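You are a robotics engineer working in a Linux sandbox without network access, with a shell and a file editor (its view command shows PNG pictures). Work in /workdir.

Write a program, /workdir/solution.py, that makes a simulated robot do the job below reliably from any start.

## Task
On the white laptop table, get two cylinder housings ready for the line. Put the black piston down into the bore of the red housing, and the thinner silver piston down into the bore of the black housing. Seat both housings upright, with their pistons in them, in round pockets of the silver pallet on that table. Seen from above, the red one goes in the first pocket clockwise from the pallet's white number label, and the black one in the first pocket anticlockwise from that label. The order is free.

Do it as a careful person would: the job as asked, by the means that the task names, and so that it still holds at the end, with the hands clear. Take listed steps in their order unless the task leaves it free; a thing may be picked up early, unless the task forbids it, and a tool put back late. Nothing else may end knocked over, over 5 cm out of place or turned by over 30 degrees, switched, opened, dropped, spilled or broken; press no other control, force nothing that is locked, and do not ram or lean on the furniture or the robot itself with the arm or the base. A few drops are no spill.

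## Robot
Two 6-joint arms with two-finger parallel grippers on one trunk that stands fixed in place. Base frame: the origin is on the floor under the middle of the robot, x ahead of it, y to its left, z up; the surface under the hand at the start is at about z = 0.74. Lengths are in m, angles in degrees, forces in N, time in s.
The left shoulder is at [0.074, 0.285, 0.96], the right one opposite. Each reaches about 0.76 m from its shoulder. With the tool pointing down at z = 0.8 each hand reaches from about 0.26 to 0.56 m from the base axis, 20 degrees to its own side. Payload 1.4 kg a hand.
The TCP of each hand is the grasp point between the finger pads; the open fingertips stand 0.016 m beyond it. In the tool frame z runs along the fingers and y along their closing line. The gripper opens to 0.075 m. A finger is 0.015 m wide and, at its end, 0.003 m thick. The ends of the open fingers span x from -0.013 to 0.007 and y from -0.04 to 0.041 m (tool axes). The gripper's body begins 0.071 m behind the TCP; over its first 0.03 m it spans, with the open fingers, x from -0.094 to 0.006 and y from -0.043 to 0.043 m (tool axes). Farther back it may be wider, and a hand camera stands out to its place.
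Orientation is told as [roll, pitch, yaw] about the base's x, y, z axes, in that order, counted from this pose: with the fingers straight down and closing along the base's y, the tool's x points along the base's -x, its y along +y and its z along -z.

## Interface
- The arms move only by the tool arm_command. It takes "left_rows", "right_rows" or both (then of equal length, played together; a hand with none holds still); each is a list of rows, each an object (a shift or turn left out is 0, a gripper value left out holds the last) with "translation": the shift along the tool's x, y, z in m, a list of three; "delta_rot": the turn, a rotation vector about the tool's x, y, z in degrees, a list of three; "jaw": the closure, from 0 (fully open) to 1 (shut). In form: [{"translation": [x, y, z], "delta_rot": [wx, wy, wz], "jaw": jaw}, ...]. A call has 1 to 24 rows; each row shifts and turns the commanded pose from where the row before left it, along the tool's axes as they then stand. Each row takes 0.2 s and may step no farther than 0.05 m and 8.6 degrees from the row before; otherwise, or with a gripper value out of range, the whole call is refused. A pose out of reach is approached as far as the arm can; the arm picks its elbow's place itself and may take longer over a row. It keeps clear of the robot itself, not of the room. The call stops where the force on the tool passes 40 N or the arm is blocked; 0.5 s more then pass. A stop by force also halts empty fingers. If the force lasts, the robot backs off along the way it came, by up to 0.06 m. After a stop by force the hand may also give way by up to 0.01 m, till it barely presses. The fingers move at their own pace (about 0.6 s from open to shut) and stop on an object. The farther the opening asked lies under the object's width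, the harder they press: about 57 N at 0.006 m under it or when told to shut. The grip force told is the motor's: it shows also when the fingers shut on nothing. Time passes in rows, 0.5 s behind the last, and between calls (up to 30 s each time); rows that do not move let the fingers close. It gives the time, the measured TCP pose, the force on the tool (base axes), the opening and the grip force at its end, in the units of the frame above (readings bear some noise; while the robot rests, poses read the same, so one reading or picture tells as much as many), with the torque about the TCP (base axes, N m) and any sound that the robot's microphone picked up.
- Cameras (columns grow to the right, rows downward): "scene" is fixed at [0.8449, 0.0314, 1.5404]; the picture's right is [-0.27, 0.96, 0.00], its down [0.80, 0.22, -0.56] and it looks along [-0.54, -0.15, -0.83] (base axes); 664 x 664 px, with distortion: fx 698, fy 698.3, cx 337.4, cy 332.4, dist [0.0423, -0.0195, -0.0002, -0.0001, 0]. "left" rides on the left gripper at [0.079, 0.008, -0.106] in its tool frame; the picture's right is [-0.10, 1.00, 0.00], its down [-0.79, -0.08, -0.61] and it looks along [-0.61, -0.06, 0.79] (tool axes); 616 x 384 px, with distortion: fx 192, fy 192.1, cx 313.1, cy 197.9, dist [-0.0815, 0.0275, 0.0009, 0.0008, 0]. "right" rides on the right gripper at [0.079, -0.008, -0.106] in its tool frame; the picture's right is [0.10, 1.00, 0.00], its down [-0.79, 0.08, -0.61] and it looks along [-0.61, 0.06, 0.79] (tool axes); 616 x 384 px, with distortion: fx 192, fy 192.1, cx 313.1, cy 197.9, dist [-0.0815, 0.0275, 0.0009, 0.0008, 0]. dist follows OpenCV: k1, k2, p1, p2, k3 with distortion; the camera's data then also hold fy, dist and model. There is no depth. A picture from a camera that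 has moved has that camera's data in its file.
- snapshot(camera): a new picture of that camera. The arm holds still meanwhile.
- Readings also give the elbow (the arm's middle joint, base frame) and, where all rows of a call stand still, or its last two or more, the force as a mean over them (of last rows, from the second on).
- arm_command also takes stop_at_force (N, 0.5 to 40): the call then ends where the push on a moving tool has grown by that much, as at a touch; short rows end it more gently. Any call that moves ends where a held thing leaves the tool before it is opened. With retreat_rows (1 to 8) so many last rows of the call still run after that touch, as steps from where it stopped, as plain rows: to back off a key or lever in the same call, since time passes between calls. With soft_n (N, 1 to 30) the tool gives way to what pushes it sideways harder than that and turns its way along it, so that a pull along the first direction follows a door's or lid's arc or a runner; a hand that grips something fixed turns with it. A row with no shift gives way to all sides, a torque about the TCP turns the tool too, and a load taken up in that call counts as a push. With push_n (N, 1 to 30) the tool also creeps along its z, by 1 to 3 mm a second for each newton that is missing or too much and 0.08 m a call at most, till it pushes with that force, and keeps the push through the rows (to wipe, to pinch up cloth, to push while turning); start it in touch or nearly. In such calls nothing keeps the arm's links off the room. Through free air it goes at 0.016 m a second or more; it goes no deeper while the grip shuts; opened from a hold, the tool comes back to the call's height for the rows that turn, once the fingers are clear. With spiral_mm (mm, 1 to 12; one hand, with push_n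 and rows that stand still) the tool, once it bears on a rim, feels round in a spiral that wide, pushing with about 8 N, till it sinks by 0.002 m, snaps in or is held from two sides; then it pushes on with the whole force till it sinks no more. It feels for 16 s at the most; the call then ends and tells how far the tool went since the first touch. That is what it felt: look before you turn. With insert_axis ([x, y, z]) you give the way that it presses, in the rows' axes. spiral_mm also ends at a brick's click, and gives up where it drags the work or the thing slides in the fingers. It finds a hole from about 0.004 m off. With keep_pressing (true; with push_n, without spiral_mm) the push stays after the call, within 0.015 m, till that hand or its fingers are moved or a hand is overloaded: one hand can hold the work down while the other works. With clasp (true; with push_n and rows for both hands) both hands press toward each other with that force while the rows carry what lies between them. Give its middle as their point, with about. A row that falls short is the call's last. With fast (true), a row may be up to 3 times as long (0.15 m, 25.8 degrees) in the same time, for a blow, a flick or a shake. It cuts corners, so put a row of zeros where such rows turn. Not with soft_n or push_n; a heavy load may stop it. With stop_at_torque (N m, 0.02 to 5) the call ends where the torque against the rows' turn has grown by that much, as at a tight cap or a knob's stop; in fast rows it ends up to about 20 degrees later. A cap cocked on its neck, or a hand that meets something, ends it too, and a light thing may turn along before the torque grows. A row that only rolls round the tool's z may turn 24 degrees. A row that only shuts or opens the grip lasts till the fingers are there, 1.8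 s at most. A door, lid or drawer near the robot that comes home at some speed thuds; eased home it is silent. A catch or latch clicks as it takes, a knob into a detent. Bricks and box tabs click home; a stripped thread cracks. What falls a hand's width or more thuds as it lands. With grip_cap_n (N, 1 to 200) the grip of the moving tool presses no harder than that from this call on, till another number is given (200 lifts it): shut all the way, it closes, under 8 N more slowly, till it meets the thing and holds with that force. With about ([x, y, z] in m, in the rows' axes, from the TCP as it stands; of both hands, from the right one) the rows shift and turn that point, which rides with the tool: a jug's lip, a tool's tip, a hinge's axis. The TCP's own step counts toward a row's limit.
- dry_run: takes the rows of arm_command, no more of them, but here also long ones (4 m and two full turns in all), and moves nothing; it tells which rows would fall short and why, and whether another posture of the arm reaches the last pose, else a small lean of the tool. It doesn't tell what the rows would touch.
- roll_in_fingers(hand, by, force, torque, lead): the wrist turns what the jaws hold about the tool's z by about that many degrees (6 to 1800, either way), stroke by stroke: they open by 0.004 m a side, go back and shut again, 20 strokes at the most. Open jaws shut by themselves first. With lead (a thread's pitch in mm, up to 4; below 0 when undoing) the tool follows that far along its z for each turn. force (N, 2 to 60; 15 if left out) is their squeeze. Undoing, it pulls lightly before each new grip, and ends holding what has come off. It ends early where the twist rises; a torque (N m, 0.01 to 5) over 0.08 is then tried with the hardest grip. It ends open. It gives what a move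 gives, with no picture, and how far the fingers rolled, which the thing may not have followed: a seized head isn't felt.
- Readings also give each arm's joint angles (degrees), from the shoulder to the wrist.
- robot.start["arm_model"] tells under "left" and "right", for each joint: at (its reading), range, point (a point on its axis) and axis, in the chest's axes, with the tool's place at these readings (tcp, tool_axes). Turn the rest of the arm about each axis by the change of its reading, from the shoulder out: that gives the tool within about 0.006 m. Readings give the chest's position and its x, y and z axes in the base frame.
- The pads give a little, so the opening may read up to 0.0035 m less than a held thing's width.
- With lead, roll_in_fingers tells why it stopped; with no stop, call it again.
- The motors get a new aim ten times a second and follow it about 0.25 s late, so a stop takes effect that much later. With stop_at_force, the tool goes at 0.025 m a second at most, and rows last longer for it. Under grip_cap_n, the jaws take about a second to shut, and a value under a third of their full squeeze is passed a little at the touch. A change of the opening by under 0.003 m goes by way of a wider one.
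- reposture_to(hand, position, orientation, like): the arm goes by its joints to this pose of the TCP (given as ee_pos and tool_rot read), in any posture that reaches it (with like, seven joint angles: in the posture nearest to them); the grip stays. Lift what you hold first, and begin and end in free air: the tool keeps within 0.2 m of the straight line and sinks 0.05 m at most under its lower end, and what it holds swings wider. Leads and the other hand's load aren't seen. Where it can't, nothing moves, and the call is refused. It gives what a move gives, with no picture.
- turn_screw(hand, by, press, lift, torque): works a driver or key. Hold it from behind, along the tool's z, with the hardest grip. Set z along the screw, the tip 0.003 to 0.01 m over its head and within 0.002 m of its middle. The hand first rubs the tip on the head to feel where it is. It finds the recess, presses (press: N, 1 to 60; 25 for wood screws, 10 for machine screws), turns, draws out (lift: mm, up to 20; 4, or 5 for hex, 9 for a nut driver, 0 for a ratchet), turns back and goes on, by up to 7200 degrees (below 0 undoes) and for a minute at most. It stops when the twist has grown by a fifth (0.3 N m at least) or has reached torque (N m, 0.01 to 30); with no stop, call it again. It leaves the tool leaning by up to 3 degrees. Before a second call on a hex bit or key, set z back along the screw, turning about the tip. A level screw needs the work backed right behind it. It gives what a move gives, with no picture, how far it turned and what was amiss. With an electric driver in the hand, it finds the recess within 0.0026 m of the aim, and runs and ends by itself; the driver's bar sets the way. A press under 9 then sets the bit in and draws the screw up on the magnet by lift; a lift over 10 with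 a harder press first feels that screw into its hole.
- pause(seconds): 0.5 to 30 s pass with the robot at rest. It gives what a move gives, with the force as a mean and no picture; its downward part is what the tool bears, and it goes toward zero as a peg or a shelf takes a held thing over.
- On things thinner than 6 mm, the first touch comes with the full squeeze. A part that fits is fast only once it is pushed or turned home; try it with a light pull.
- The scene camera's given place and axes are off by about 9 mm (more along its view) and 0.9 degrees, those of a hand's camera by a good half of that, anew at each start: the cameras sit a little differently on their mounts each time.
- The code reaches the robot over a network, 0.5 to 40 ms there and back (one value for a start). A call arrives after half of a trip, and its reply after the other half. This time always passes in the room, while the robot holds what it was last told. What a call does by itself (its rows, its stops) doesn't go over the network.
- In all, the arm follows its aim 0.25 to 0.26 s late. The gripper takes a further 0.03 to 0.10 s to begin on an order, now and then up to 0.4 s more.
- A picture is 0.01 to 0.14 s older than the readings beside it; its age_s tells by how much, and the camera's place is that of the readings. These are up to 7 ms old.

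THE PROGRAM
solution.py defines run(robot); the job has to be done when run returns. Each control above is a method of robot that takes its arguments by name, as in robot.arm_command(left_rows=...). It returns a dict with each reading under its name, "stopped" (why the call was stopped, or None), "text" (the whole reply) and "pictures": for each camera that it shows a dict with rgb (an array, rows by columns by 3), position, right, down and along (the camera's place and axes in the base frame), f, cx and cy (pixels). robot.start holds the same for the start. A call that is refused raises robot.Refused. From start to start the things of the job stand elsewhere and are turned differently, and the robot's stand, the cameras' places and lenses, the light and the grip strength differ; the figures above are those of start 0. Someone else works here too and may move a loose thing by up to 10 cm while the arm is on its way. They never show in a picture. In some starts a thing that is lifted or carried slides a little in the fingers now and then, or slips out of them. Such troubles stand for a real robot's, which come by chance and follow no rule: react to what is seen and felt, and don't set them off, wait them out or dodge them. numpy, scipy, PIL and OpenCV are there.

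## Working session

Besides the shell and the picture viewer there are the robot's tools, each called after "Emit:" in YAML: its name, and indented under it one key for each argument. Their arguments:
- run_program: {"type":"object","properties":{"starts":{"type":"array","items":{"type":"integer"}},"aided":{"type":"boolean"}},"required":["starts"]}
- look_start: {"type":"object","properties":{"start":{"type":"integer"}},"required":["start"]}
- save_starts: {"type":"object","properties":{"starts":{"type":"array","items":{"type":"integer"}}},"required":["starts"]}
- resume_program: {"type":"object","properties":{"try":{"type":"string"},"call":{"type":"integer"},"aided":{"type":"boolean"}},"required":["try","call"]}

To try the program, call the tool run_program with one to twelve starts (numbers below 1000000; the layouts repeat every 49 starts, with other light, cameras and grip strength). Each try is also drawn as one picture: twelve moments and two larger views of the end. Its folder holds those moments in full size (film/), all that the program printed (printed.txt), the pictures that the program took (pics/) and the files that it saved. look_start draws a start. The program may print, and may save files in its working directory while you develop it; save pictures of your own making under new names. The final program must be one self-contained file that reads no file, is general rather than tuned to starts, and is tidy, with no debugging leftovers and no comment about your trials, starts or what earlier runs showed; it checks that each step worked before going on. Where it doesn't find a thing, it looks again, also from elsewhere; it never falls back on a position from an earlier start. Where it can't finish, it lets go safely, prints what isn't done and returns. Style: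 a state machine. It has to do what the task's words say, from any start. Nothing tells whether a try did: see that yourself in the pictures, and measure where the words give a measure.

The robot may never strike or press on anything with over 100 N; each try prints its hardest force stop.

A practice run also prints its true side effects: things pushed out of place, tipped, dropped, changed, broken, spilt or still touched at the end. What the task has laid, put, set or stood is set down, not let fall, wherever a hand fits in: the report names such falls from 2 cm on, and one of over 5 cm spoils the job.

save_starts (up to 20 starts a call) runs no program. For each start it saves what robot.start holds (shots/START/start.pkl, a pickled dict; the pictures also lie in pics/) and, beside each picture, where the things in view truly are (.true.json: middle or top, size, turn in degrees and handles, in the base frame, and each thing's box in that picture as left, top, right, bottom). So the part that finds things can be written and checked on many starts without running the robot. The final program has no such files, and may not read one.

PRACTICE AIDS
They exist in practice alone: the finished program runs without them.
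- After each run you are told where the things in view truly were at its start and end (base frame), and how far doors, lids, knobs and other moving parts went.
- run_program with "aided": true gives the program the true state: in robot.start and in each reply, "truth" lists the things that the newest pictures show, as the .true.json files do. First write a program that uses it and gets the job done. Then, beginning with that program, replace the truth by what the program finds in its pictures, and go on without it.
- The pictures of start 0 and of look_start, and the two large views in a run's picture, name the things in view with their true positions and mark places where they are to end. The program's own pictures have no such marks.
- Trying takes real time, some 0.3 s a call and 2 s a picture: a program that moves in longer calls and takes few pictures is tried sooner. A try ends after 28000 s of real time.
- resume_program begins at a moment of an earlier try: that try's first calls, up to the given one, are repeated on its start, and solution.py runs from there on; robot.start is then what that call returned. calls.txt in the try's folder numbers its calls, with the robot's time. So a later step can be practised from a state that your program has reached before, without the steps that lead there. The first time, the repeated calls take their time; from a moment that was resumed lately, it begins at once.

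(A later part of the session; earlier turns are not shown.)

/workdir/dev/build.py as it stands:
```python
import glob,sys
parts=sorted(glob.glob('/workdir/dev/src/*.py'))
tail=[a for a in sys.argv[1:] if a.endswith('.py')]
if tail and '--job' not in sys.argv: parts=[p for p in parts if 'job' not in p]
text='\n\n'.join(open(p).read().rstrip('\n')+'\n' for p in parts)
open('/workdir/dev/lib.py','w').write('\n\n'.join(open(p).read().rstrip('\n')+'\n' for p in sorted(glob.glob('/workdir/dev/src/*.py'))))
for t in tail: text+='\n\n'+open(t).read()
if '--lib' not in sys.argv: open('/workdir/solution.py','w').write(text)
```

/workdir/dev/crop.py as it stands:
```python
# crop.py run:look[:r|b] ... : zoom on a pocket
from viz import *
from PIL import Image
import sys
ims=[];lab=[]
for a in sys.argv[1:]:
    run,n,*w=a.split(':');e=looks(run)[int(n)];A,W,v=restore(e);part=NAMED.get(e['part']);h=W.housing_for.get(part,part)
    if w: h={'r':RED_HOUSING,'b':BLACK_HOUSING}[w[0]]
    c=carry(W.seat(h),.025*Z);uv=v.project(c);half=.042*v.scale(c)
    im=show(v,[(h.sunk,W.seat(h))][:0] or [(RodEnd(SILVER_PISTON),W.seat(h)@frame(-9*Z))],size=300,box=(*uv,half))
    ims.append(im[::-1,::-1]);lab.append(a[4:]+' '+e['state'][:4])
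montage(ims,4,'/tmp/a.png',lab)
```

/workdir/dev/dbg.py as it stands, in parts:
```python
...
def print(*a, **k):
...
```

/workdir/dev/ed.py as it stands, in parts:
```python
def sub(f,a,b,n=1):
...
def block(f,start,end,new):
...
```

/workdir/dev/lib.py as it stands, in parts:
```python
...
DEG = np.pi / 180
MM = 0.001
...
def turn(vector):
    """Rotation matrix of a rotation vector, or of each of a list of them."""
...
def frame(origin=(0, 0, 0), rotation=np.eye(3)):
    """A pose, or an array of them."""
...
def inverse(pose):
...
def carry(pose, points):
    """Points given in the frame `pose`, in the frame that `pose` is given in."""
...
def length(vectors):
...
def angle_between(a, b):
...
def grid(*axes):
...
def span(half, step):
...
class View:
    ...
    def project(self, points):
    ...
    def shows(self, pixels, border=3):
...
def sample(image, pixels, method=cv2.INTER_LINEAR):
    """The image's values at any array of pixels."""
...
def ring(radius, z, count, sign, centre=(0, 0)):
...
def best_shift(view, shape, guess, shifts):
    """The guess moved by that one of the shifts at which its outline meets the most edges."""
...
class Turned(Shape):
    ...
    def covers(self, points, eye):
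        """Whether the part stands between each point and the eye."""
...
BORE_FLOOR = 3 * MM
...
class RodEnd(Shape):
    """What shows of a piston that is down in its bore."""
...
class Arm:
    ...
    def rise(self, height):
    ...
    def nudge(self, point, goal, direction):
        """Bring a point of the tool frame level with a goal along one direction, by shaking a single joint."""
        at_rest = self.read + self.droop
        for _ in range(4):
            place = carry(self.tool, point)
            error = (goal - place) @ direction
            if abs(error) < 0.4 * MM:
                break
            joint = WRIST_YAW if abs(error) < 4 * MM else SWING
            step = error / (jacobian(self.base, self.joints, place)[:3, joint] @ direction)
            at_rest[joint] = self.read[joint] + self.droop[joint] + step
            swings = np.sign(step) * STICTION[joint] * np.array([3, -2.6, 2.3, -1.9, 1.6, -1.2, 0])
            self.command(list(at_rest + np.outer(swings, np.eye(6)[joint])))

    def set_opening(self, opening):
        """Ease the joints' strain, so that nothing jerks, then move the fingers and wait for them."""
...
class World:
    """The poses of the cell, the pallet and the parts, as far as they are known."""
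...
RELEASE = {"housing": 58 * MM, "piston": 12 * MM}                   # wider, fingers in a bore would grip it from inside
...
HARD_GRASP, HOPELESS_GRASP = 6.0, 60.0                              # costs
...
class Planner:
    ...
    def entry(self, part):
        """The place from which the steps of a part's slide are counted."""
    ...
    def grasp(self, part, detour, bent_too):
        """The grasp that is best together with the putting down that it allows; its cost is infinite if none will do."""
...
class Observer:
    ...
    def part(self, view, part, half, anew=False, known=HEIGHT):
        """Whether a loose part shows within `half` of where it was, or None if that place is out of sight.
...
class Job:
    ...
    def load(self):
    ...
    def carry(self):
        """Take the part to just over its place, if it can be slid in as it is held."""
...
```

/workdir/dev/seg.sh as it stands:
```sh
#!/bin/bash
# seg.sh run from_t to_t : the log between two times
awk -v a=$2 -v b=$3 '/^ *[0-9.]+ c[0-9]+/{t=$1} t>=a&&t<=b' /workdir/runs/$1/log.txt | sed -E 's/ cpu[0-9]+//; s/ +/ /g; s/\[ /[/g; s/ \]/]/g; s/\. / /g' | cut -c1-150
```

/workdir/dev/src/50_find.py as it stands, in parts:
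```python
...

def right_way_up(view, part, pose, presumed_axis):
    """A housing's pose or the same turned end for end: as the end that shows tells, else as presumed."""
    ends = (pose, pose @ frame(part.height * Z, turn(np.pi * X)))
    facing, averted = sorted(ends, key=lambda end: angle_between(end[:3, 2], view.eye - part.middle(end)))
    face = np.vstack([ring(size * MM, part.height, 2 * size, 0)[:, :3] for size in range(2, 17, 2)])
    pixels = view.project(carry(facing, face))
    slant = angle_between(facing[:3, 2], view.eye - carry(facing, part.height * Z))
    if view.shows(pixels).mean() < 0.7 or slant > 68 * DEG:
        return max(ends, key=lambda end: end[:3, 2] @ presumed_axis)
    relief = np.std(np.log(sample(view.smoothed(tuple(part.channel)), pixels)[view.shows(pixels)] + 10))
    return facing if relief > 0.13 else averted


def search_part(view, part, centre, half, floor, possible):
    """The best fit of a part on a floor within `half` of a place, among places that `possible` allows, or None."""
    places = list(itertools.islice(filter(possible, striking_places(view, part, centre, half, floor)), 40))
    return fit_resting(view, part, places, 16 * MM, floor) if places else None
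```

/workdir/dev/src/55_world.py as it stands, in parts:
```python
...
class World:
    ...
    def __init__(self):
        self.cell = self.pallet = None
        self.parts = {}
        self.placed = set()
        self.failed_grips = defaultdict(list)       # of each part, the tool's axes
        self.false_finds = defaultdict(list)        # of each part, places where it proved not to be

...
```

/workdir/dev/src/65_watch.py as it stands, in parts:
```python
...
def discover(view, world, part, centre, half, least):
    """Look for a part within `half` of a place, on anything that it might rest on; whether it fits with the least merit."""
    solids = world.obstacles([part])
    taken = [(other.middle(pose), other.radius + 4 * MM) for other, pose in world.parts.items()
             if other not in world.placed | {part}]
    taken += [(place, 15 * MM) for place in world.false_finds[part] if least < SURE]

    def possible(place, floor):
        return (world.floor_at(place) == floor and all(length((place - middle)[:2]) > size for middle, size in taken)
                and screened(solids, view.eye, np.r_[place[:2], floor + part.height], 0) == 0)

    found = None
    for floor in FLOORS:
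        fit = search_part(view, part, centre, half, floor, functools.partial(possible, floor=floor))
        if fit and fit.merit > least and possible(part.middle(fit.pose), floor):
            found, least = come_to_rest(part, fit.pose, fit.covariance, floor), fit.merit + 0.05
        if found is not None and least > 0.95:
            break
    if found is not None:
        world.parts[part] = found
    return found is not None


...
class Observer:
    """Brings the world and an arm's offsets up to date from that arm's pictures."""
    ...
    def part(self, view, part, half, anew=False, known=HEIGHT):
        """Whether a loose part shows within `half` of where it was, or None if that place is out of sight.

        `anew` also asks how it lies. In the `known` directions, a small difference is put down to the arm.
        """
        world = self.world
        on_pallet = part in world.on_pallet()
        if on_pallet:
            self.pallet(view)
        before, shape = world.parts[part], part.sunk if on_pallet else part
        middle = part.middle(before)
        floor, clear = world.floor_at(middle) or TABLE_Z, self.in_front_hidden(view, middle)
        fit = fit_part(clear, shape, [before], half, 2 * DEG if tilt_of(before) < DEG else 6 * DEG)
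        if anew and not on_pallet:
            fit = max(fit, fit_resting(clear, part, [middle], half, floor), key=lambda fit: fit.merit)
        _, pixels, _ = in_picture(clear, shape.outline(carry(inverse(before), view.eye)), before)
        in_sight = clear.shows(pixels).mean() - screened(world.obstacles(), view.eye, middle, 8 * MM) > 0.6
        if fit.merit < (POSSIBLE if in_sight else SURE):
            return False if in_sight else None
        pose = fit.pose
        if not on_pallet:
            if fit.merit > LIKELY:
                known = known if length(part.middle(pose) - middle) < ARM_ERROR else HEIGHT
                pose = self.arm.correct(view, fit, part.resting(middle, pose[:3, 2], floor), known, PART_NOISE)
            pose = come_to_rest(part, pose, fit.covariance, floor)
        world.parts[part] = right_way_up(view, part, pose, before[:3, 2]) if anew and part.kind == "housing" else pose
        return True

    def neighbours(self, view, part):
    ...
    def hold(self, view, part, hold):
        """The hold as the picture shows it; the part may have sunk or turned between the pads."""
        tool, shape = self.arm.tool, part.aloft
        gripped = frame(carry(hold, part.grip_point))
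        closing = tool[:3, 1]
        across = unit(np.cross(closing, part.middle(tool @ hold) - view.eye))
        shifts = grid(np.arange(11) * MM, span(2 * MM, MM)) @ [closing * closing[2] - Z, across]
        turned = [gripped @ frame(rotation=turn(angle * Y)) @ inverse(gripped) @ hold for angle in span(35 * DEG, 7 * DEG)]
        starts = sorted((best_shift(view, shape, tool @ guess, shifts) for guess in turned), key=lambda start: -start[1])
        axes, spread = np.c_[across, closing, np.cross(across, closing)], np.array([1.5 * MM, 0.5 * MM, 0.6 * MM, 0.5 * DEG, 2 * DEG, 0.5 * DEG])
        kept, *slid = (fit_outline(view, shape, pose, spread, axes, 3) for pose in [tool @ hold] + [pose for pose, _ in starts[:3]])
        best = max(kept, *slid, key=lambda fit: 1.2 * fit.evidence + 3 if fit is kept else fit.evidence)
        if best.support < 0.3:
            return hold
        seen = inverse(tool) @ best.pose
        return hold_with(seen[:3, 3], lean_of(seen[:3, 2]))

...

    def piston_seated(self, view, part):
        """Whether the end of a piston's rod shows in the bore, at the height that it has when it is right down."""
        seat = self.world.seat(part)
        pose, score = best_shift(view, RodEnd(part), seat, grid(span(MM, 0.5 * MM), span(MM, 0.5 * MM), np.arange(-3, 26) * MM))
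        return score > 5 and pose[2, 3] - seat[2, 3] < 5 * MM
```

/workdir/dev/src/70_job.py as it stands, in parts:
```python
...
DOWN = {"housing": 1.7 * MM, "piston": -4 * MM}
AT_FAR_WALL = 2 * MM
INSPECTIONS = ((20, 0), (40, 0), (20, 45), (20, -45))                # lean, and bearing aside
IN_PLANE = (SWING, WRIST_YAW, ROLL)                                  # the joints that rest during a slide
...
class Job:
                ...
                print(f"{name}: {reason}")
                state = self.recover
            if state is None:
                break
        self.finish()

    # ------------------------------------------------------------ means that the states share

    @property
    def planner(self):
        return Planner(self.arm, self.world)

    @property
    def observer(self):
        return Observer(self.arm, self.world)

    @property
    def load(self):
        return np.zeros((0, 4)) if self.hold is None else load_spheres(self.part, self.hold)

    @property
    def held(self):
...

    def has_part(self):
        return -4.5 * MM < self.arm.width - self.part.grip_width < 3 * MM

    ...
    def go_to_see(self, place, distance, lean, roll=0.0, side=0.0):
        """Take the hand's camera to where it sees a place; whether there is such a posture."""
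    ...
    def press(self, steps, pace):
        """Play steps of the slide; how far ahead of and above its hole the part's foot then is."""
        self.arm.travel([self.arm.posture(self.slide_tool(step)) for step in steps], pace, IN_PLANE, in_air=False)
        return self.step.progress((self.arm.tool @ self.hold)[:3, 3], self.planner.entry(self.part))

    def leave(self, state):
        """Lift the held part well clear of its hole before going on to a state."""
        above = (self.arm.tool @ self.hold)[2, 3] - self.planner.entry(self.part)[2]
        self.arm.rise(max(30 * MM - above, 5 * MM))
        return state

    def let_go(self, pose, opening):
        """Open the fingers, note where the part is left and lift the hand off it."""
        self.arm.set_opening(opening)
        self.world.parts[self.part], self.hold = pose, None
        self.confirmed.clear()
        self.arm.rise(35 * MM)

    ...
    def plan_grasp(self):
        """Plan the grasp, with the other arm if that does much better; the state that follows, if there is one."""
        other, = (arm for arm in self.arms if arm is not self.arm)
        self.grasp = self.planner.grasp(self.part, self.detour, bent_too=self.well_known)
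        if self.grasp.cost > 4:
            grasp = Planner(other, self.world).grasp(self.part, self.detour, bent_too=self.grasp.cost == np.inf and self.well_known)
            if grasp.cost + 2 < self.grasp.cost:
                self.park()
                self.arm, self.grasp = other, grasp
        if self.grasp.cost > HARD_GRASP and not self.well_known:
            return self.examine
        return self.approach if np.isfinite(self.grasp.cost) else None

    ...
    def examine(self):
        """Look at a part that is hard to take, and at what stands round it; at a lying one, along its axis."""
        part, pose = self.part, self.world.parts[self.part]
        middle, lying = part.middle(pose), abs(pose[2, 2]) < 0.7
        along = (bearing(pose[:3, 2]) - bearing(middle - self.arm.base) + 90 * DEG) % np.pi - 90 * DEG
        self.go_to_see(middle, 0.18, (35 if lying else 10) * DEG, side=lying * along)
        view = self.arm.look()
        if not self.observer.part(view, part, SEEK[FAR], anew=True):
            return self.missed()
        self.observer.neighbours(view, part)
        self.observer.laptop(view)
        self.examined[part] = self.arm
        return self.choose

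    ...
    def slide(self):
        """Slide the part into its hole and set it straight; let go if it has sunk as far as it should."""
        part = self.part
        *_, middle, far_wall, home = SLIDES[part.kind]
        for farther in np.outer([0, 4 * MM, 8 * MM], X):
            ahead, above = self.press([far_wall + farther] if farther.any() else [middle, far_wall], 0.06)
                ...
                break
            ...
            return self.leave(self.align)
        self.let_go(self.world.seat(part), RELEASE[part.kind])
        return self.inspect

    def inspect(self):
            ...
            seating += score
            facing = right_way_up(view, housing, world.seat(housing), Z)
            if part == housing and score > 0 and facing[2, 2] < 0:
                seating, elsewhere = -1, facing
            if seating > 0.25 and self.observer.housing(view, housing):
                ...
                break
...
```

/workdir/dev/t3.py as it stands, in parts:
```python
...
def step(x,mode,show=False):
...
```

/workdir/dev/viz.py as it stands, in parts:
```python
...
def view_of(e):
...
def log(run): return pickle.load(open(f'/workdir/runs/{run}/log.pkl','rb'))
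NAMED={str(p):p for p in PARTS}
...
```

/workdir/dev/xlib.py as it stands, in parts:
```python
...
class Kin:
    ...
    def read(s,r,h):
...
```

```bash
cd /workdir/dev; python crop.py 020_start47:36 020_start47:28 018_start107:45 018_start42:61 017_start31:23 018_start107:37 014_start2:24 017_start15:28 && echo ok
```

```text
ok
```

View /tmp/a.png

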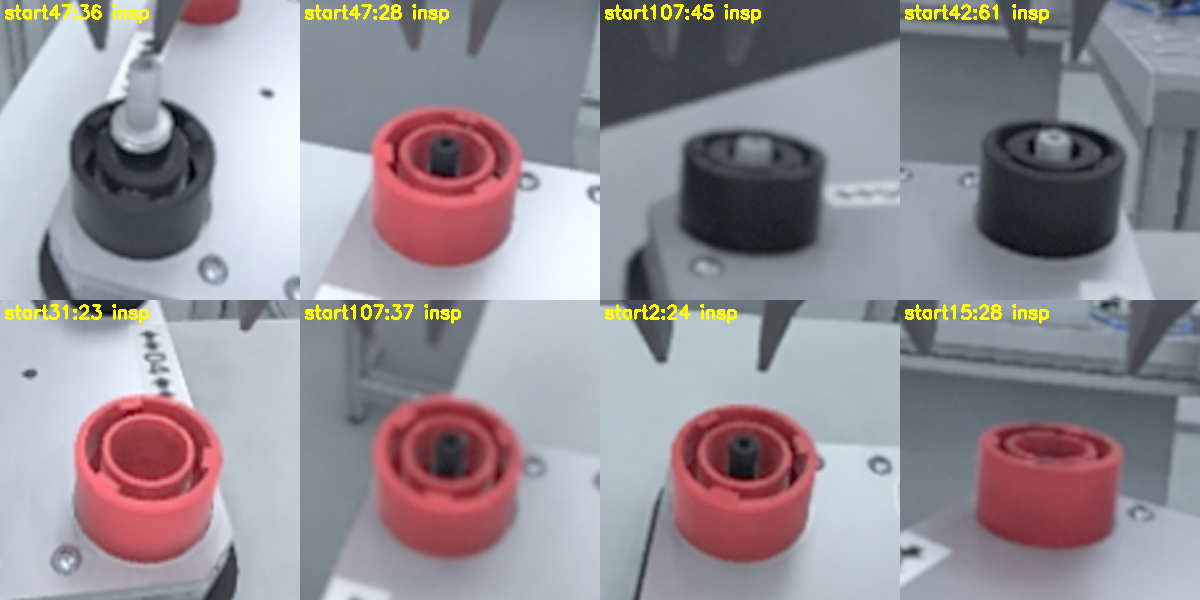

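```bash
cd /workdir/dev; cat > ps2.py <<'E'
from viz import *
D=pickle.load(open('/tmp/ps.pkl','rb'))
def stats(view,part,pose,seat):
    housing=World.housing_for[part]
    def shades(pose,radii,z):
        points=np.vstack([ring(r,z,36,0)[:,:3] for r in radii])
        px=view.project(carry(pose,points))
        return np.log(sample(view.rgb@RodEnd.channel,px[view.shows(px)])+10)
    face=shades(seat,(np.mean([r for r,_ in housing.rings]),housing.radius-1.5*MM),housing.height-BORE_FLOOR)
    contrast=shades(pose,[3*MM],part.height).mean()-np.median(face)
    return float(contrast*(1 if part.shiny else -1)),float(np.mean((face-np.median(face))/contrast>.6))
R={}
for r,n,p,vv,rgb,pose,seat,score,d in D:
    v=view_of(dict(view=vv,rgb=rgb));part=NAMED[p]
    ok=d is not None and length(d[:2])<4 and d[2]<17
    near=d is not None and length(d[:2])<25
    R.setdefault((p,'seated' if ok else 'near' if near else 'away'),[]).append((*np.round(stats(v,part,pose,seat),2).tolist(),round(float(score),1),round((pose[2,3]-seat[2,3])/MM),r[2:],n))
for k,x in sorted(R.items()):
    print(k,len(x));x.sort();print('  contrast',x[:2] if k[1]=='seated' else [a for a in x if a[3]<5][-2:])
    x.sort(key=lambda a:a[1]);print('  strays',x[-5:] if k[1]=='seated' else x[:1])
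E
python ps2.py
```

```text
('black piston', 'away') 42
  contrast [(0.57, 0.03, 5.7, 3, '4_start2', 10), (0.62, 0.12, 5.0, -1, '0_start11', 81)]
  strays [(0.24, 0.0, 6.0, 11, '8_start44', 26)]
('black piston', 'seated') 42
  contrast [(1.18, 0.0, 11.5, 1, '0_start47', 28), (1.18, 0.0, 11.7, 0, '8_start107', 47)]
  strays [(1.51, 0.0, 11.4, -2, '7_start36', 37), (1.51, 0.0, 12.0, 0, '0_start6', 35), (1.53, 0.0, 11.5, -1, '8_start47', 30), (1.55, 0.0, 10.6, 0, '4_start0', 31), (1.56, 0.0, 12.6, -1, '4_start12', 37)]
('silver piston', 'away') 36
  contrast [(-0.2, 0.12, 2.0, 3, '7_start44', 10), (0.01, 0.5, -3.0, -2, '0_start15', 25)]
  strays [(-0.28, 0.0, 1.0, 7, '4_start0', 10)]
('silver piston', 'near') 1
  contrast [(1.21, 0.19, 8.1, 0, '0_start47', 36)]
  strays [(1.21, 0.19, 8.1, 0, '0_start47', 36)]
('silver piston', 'seated') 42
  contrast [(0.62, 0.21, 12.4, 0, '8_start107', 45), (0.73, 0.06, 12.8, 2, '8_start42', 61)]
  strays [(0.73, 0.06, 12.8, 2, '8_start42', 61), (0.81, 0.06, 12.8, 1, '8_start42', 37), (0.77, 0.1, 12.5, 0, '7_start107', 59), (0.9, 0.18, 12.8, 1, '8_start107', 46), (0.62, 0.21, 12.4, 0, '8_start107', 45)]
```

```bash
cd /workdir/dev; sed -i 's/housing.radius-1.5\*MM/housing.radius-3.5*MM/; s/px=view.project(carry(pose,points))/points=points if len(radii)==1 else points[~part.covers(points,carry(inverse(pose),view.eye))];px=view.project(carry(pose,points))/' ps2.py; python ps2.py
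```

```text
('black piston', 'away') 42
  contrast [(0.44, 0.28, 6.5, 3, '7_start36', 23), (0.5, 0.19, 5.0, -1, '0_start11', 81)]
  strays [(0.5, 0.17, 6.1, 20, '0_start15', 15)]
('black piston', 'seated') 42
  contrast [(1.1, 0.0, 11.5, 1, '0_start47', 28), (1.1, 0.0, 11.7, 0, '8_start107', 47)]
  strays [(1.42, 0.0, 11.6, -2, '0_start15', 44), (1.44, 0.0, 10.6, 0, '4_start0', 31), (1.45, 0.0, 11.4, -2, '7_start36', 37), (1.45, 0.0, 12.0, 0, '0_start6', 35), (1.45, 0.0, 12.6, -1, '4_start12', 37)]
('silver piston', 'away') 36
  contrast [(-0.14, 0.32, 2.0, 3, '7_start44', 10), (0.03, 0.38, -3.0, -2, '0_start15', 25)]
  strays [(1.07, 0.0, 1.9, 17, '4_start2', 17)]
('silver piston', 'near') 1
  contrast [(1.24, 0.22, 8.1, 0, '0_start47', 36)]
  strays [(1.24, 0.22, 8.1, 0, '0_start47', 36)]
('silver piston', 'seated') 42
  contrast [(0.75, 0.07, 12.4, 0, '8_start107', 45), (0.81, 0.07, 12.8, 2, '8_start42', 61)]
  strays [(0.9, 0.04, 12.5, 0, '7_start107', 59), (0.98, 0.04, 12.8, 2, '0_start7', 19), (0.88, 0.06, 12.8, 1, '8_start42', 37), (0.75, 0.07, 12.4, 0, '8_start107', 45), (0.81, 0.07, 12.8, 2, '8_start42', 61)]
```

```bash
cd /workdir/dev; grep -h -A0 -E "c[0-9]+ inspect (black|silver) piston" /workdir/runs/0{16,17,18,20}*/log.txt | grep -oE "w[0-9.]+" | sort | uniq -c | tr '\n' ' '; echo; grep -h -E "c[0-9]+ slide (black|silver) piston" /workdir/runs/0{16,17,18,20}*/log.txt | grep -oE "w[0-9.]+" | sort | uniq -c | tr '\n' ' '; echo; ./seg.sh 020_start11 300 322 | grep -v "correct\|pallet True"; cat ed.py
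```

```text
      1 w10.4       2 w11.4       2 w11.5       3 w12.0       5 w12.1      23 w12.2      12 w12.3      10 w12.4       4 w12.5       1 w12.6       2 w12.8       1 w16.6       1 w21.8       1 w23.9       5 w24.0      17 w24.1       5 w24.2       3 w24.4       3 w24.5       1 w24.7       1 w57.4       2 w58.3 
      2 w7.0       6 w7.1      12 w7.2      10 w7.3       9 w7.4      10 w7.5       2 w7.6 
 300.3 c195 align black piston r w7.4 q[52 55 54 33 1 -0.]
 look 41 right
 hold [16 0.2 20.8] lean 49.3 change [0 -0.1 -0.] 0.1 est [-2.6 -1.9 66.8] t12 TRUE [-2 -6 63.] t13
 housing True [-0.2 -0.3 -0.2] tilt 0.4
 look 42 right
 hold [16 0.1 20.8] lean 49.5 change [-0 -0.1 -0.] 0.2 est [-2.1 -3.5 46.4] t12 TRUE [-3 -6 47.] t12
 housing True [-0.3 -0.2 -0.2] tilt 0.0
 before nudge [-6.2 -0.9 9.9]
 finger height 10.5
 307.7 c201 land black piston r w7.4 q[52 55 59 27 0 0.]
 slide cost 1.2 tilt 12 off [-6.1 0.1 10.] droop [-0 -0.1 0.3 -0.2 0.1 -0.2]
 pressed to [-5.5 -0 -0.5] [-2.6, -3.3, 2.2]
 309.4 c202 slide black piston r w7.4 q[52 56 61 25 0 0.]
 pressed to [4.2 0.3 -7.9] [-6.0, -6.3, 0.3]
 pressed to [-0.6 0.5 -12.7] [8.0, 9.4, -2.0]
 317.2 c208 inspect black piston r w10.4 q[52 50 72 13 1 -0.]
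 look 43 right
 fit red housing x7 merit 0.15 sup 0.07 seen 1.00 ev -12 z 780.2 tilt 2.2
 seating -0.50 TRUE [0 9 44.] t14
 look 44 right
 fit red housing x7 merit 0.30 sup 0.14 seen 1.00 ev -5 z 786.3 tilt 2.7
 seating -0.50 TRUE [-3 9 38.] t14
 PRINT the red housing is not seated
 321.3 c212 search red housing r w10.2 q[53 57 58 25 1 1.]
 look 45 right
 search red housing floor 0.781 merit 0.80 sup 0.60 [418.9 198.4 800.2] 15
 discover red housing False False False
 321.3 c213 search red housing r w10.2 q[53 57 58 25 1 1.]
 look 46 right
 discover red housing False False False
def sub(f,a,b,n=1):
    f='/workdir/dev/'+(f if not f[0].isdigit() else 'src/'+f)
    s=open(f).read(); assert s.count(a)>=1,(f,a); open(f,'w').write(s.replace(a,b) if n==0 else s.replace(a,b,n))
def block(f,start,end,new):
    g='/workdir/dev/'+(f if not f[0].isdigit() else 'src/'+f)
    s=open(g).read(); i=s.index(start); j=s.index(end,i+1) if end else len(s); open(g,'w').write(s[:i]+new+s[j:])grep: /workdir/runs/016*/log.txt: No such file or directory
grep: /workdir/runs/016*/log.txt: No such file or directory
```

```bash
cd /workdir/dev; cat > /tmp/e.py <<'E'
from ed import *
# which end
block('50_find.py','def right_way_up','def search_part','''def end_for_end(part, pose):
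    return pose @ frame(part.height * Z, turn(np.pi * X))


def right_way_up(view, part, pose):
    """A housing's pose or the same turned end for end, as the end that shows tells; None if neither end shows."""
    facing, averted = sorted((pose, end_for_end(part, pose)),
                             key=lambda end: angle_between(end[:3, 2], view.eye - part.middle(end)))
    face = np.vstack([ring(size * MM, part.height, 2 * size, 0)[:, :3] for size in range(2, 17, 2)])
    pixels = view.project(carry(facing, face))
    slant = angle_between(facing[:3, 2], view.eye - carry(facing, part.height * Z))
    if view.shows(pixels).mean() < 0.7 or slant > 68 * DEG:
        return None
    relief = np.std(np.log(sample(view.smoothed(tuple(part.channel)), pixels)[view.shows(pixels)] + 10))
    return facing if relief > 0.13 else averted


''')
sub('55_world.py','''        self.placed = set()
''','''        self.placed = set()
        self.ends_told = set()                      # housings of which it has been seen which end is open
''')
sub('65_watch.py','''        world.parts[part] = found
''','''        world.parts[part] = found
        world.ends_told.discard(part)
''')
sub('65_watch.py','''        before, shape = world.parts[part], part.sunk if on_pallet else part
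        middle = part.middle(before)
''','''        before = world.parts[part]
        middle, shape = part.middle(before), part.sunk if on_pallet and before[2, 2] > 0 else part
''')
sub('65_watch.py','''        world.parts[part] = right_way_up(view, part, pose, before[:3, 2]) if anew and part.kind == "housing" else pose
        return True
''','''        world.parts[part] = self.ends(view, part, pose) if anew and part.kind == "housing" else pose
        return True

    def ends(self, view, part, pose):
        """A housing's new pose with the open end where the picture shows it, or else where it was."""
        told, kept = right_way_up(view, part, pose), pose[:3, 2] @ self.world.parts[part][:3, 2]
        if told is not None:
            self.world.ends_told.add(part)
            return told
        if abs(kept) < 0.8:
            self.world.ends_told.discard(part)
        return pose if kept > -0.2 else end_for_end(part, pose)
''')
sub('65_watch.py','grid(np.arange(11) * MM, span(2 * MM, MM))','grid(np.arange(-4, 21) * MM, span(2 * MM, MM))')
block('65_watch.py','    def piston_seated',None,'''    def piston_seated(self, view, part):
        """Whether a piston's rod stands in the bore as low as it can, with nothing of its colour on the housing's top."""
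        seat, housing = self.world.seat(part), self.world.housing_for[part]
        shifts = grid(span(MM, 0.5 * MM), span(MM, 0.5 * MM), np.arange(-3, 26) * MM)
        pose, score = best_shift(view, RodEnd(part), seat, shifts)
        radii = np.mean([radius for radius, _ in housing.rings]), housing.radius - 3.5 * MM
        face = np.vstack([ring(radius, housing.height - BORE_FLOOR, 36, 0)[:, :3] for radius in radii])
        face = face[~part.covers(face, carry(inverse(seat), view.eye))]
        pixels = view.project(np.vstack([carry(seat, face), carry(pose, ring(3 * MM, part.height, 12, 0)[:, :3])]))
        face, end = np.split(np.log(sample(view.rgb @ RodEnd.channel, pixels) + 10) * (1 if part.shiny else -1), [-12])
        contrast = end.mean() - np.median(face)
        strays = np.mean(face - np.median(face) > 0.6 * contrast)
        return score > 8.5 and pose[2, 3] - seat[2, 3] < 5 * MM and contrast > 0.55 and strays < 0.13
''')
sub('70_job.py','''AT_FAR_WALL = 2 * MM
''','''AT_FAR_WALL = {1: 2 * MM, -1: -1.5 * MM}                             # how far ahead it then reads, going out or in
''')
sub('70_job.py','''        if self.grasp.cost > HARD_GRASP and not self.well_known:
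            return self.examine
''','''        lying = self.part.kind == "housing" and abs(self.world.parts[self.part][2, 2]) < 0.7
        end_in_doubt = lying and self.part not in self.world.ends_told and self.visits["examine", self.part] < 4
        if end_in_doubt or (self.grasp.cost > HARD_GRASP and not self.well_known):
            return self.examine
''')
sub('70_job.py','''        self.go_to_see(middle, 0.18, (35 if lying else 10) * DEG, side=lying * along)
''','''        lean = min(28 + 7 * self.visits["examine", part], 50) if lying else 10
        self.go_to_see(middle, 0.18, lean * DEG, side=lying * along)
''')
sub('70_job.py','''        return self.step.progress((self.arm.tool @ self.hold)[:3, 3], self.planner.entry(self.part))
''','''        return self.progress
''')
sub('70_job.py','''    def has_part(self):''','''    @property
    def progress(self):
        """How far ahead of and above its hole the held part's foot is."""
        return self.step.progress((self.arm.tool @ self.hold)[:3, 3], self.planner.entry(self.part))

    def has_part(self):''')
sub('70_job.py','''"""Play steps of the slide; how far ahead of and above its hole the part's foot then is."""''','''"""Play steps of the slide; the progress that it has then made."""''')
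sub('70_job.py','''        above = (self.arm.tool @ self.hold)[2, 3] - self.planner.entry(self.part)[2]
        self.arm.rise(max(30 * MM - above, 5 * MM))
''','''        self.arm.rise(max(30 * MM - self.progress[1], 5 * MM))
''')
sub('70_job.py','''        self.arm.set_opening(opening)
        self.world.parts[self.part], self.hold = pose, None
''','''        for _ in range(4):
            self.arm.set_opening(opening)
            if self.arm.width > opening - 0.8 * MM or opening != RELEASE["piston"]:
                break
            self.arm.set_opening(0)         # the fingertips are in the bore and would lift the housing
            self.arm.rise(4 * MM)
        self.world.parts[self.part], self.hold = pose, None
''')
block('70_job.py','''        for farther in np.outer([0, 4 * MM, 8 * MM], X):''','''        self.let_go(self.world.seat(part)''','''        down = DOWN[part.kind] + np.clip(self.progress[1], -3 * MM, 0)
        for farther in np.outer([0, 4 * MM, 8 * MM], X):
            ahead, above = self.press([far_wall + farther] if farther.any() else [middle, far_wall], 0.06)
            dropped_in = above < down < 0
            if dropped_in or ahead > AT_FAR_WALL[np.sign(self.step.tilt)]:
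                break
        _, above = self.press([home + farther], 0.2)
        if not self.has_part():
            return self.recover
        if above > down and not dropped_in:
            if self.visits["slide", part] % 3:
                return self.leave(self.align)
            if part.kind == "piston":
                return self.leave(self.put_aside)
''')
sub('70_job.py','''            facing = right_way_up(view, housing, world.seat(housing), Z)
            if part == housing and score > 0 and facing[2, 2] < 0:
''','''            facing = right_way_up(view, housing, world.seat(housing))
            if part == housing and score > 0 and facing is not None and facing[2, 2] < 0:
''')
E
PYTHONPATH=.:$PYTHONPATH python /tmp/e.py && python build.py --lib && python lint.py | grep -v "long" | head; cat > ps3.py <<'E'
from viz import *
D=pickle.load(open('/tmp/ps.pkl','rb'));C=Counter()
for r,n,p,vv,rgb,pose,seat,score,d in D:
    v=view_of(dict(view=vv,rgb=rgb));part=NAMED[p];W=World();W.seat=lambda p:seat
    ok=d is not None and length(d[:2])<4 and d[2]<17
    C[p,bool(ok),bool(Observer(None,W).piston_seated(v,part))]+=1
print(C)
E
python ps3.py
```

```text
undefined set()
unused ['__str__']
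attrs {'arm_command', 'as_rotvec', 'add', 'uniform', 'as_euler', 'items', 'normal', 'as_matrix', 'svd', 'argmax', 'append', 'reduce', 'choice', 'solve', 'lstsq', 'default_rng', 'get', 'Refused', 'snapshot', 'sort', 'tolist', 'min', 'suppress', 'T', '__name__', 'astype', 'argmin', 'clip', 'reposture_to', 'swapaxes', 'any', 'ravel', 'norm', 'flat', 'reshape', 'mean', 'pop', 'intersection', 'discard', 'sum', 'LinAlgError', 'issuperset', 'inv', 'max'}
Counter({('black piston', False, False): 42, ('silver piston', True, True): 42, ('black piston', True, True): 42, ('silver piston', False, False): 37})
```

```bash
cd /workdir/dev; cp -r src bak/src_021; python build.py dbg.py --job && python -c "import ast;ast.parse(open('/workdir/solution.py').read())" && echo built
```

```text
built
```

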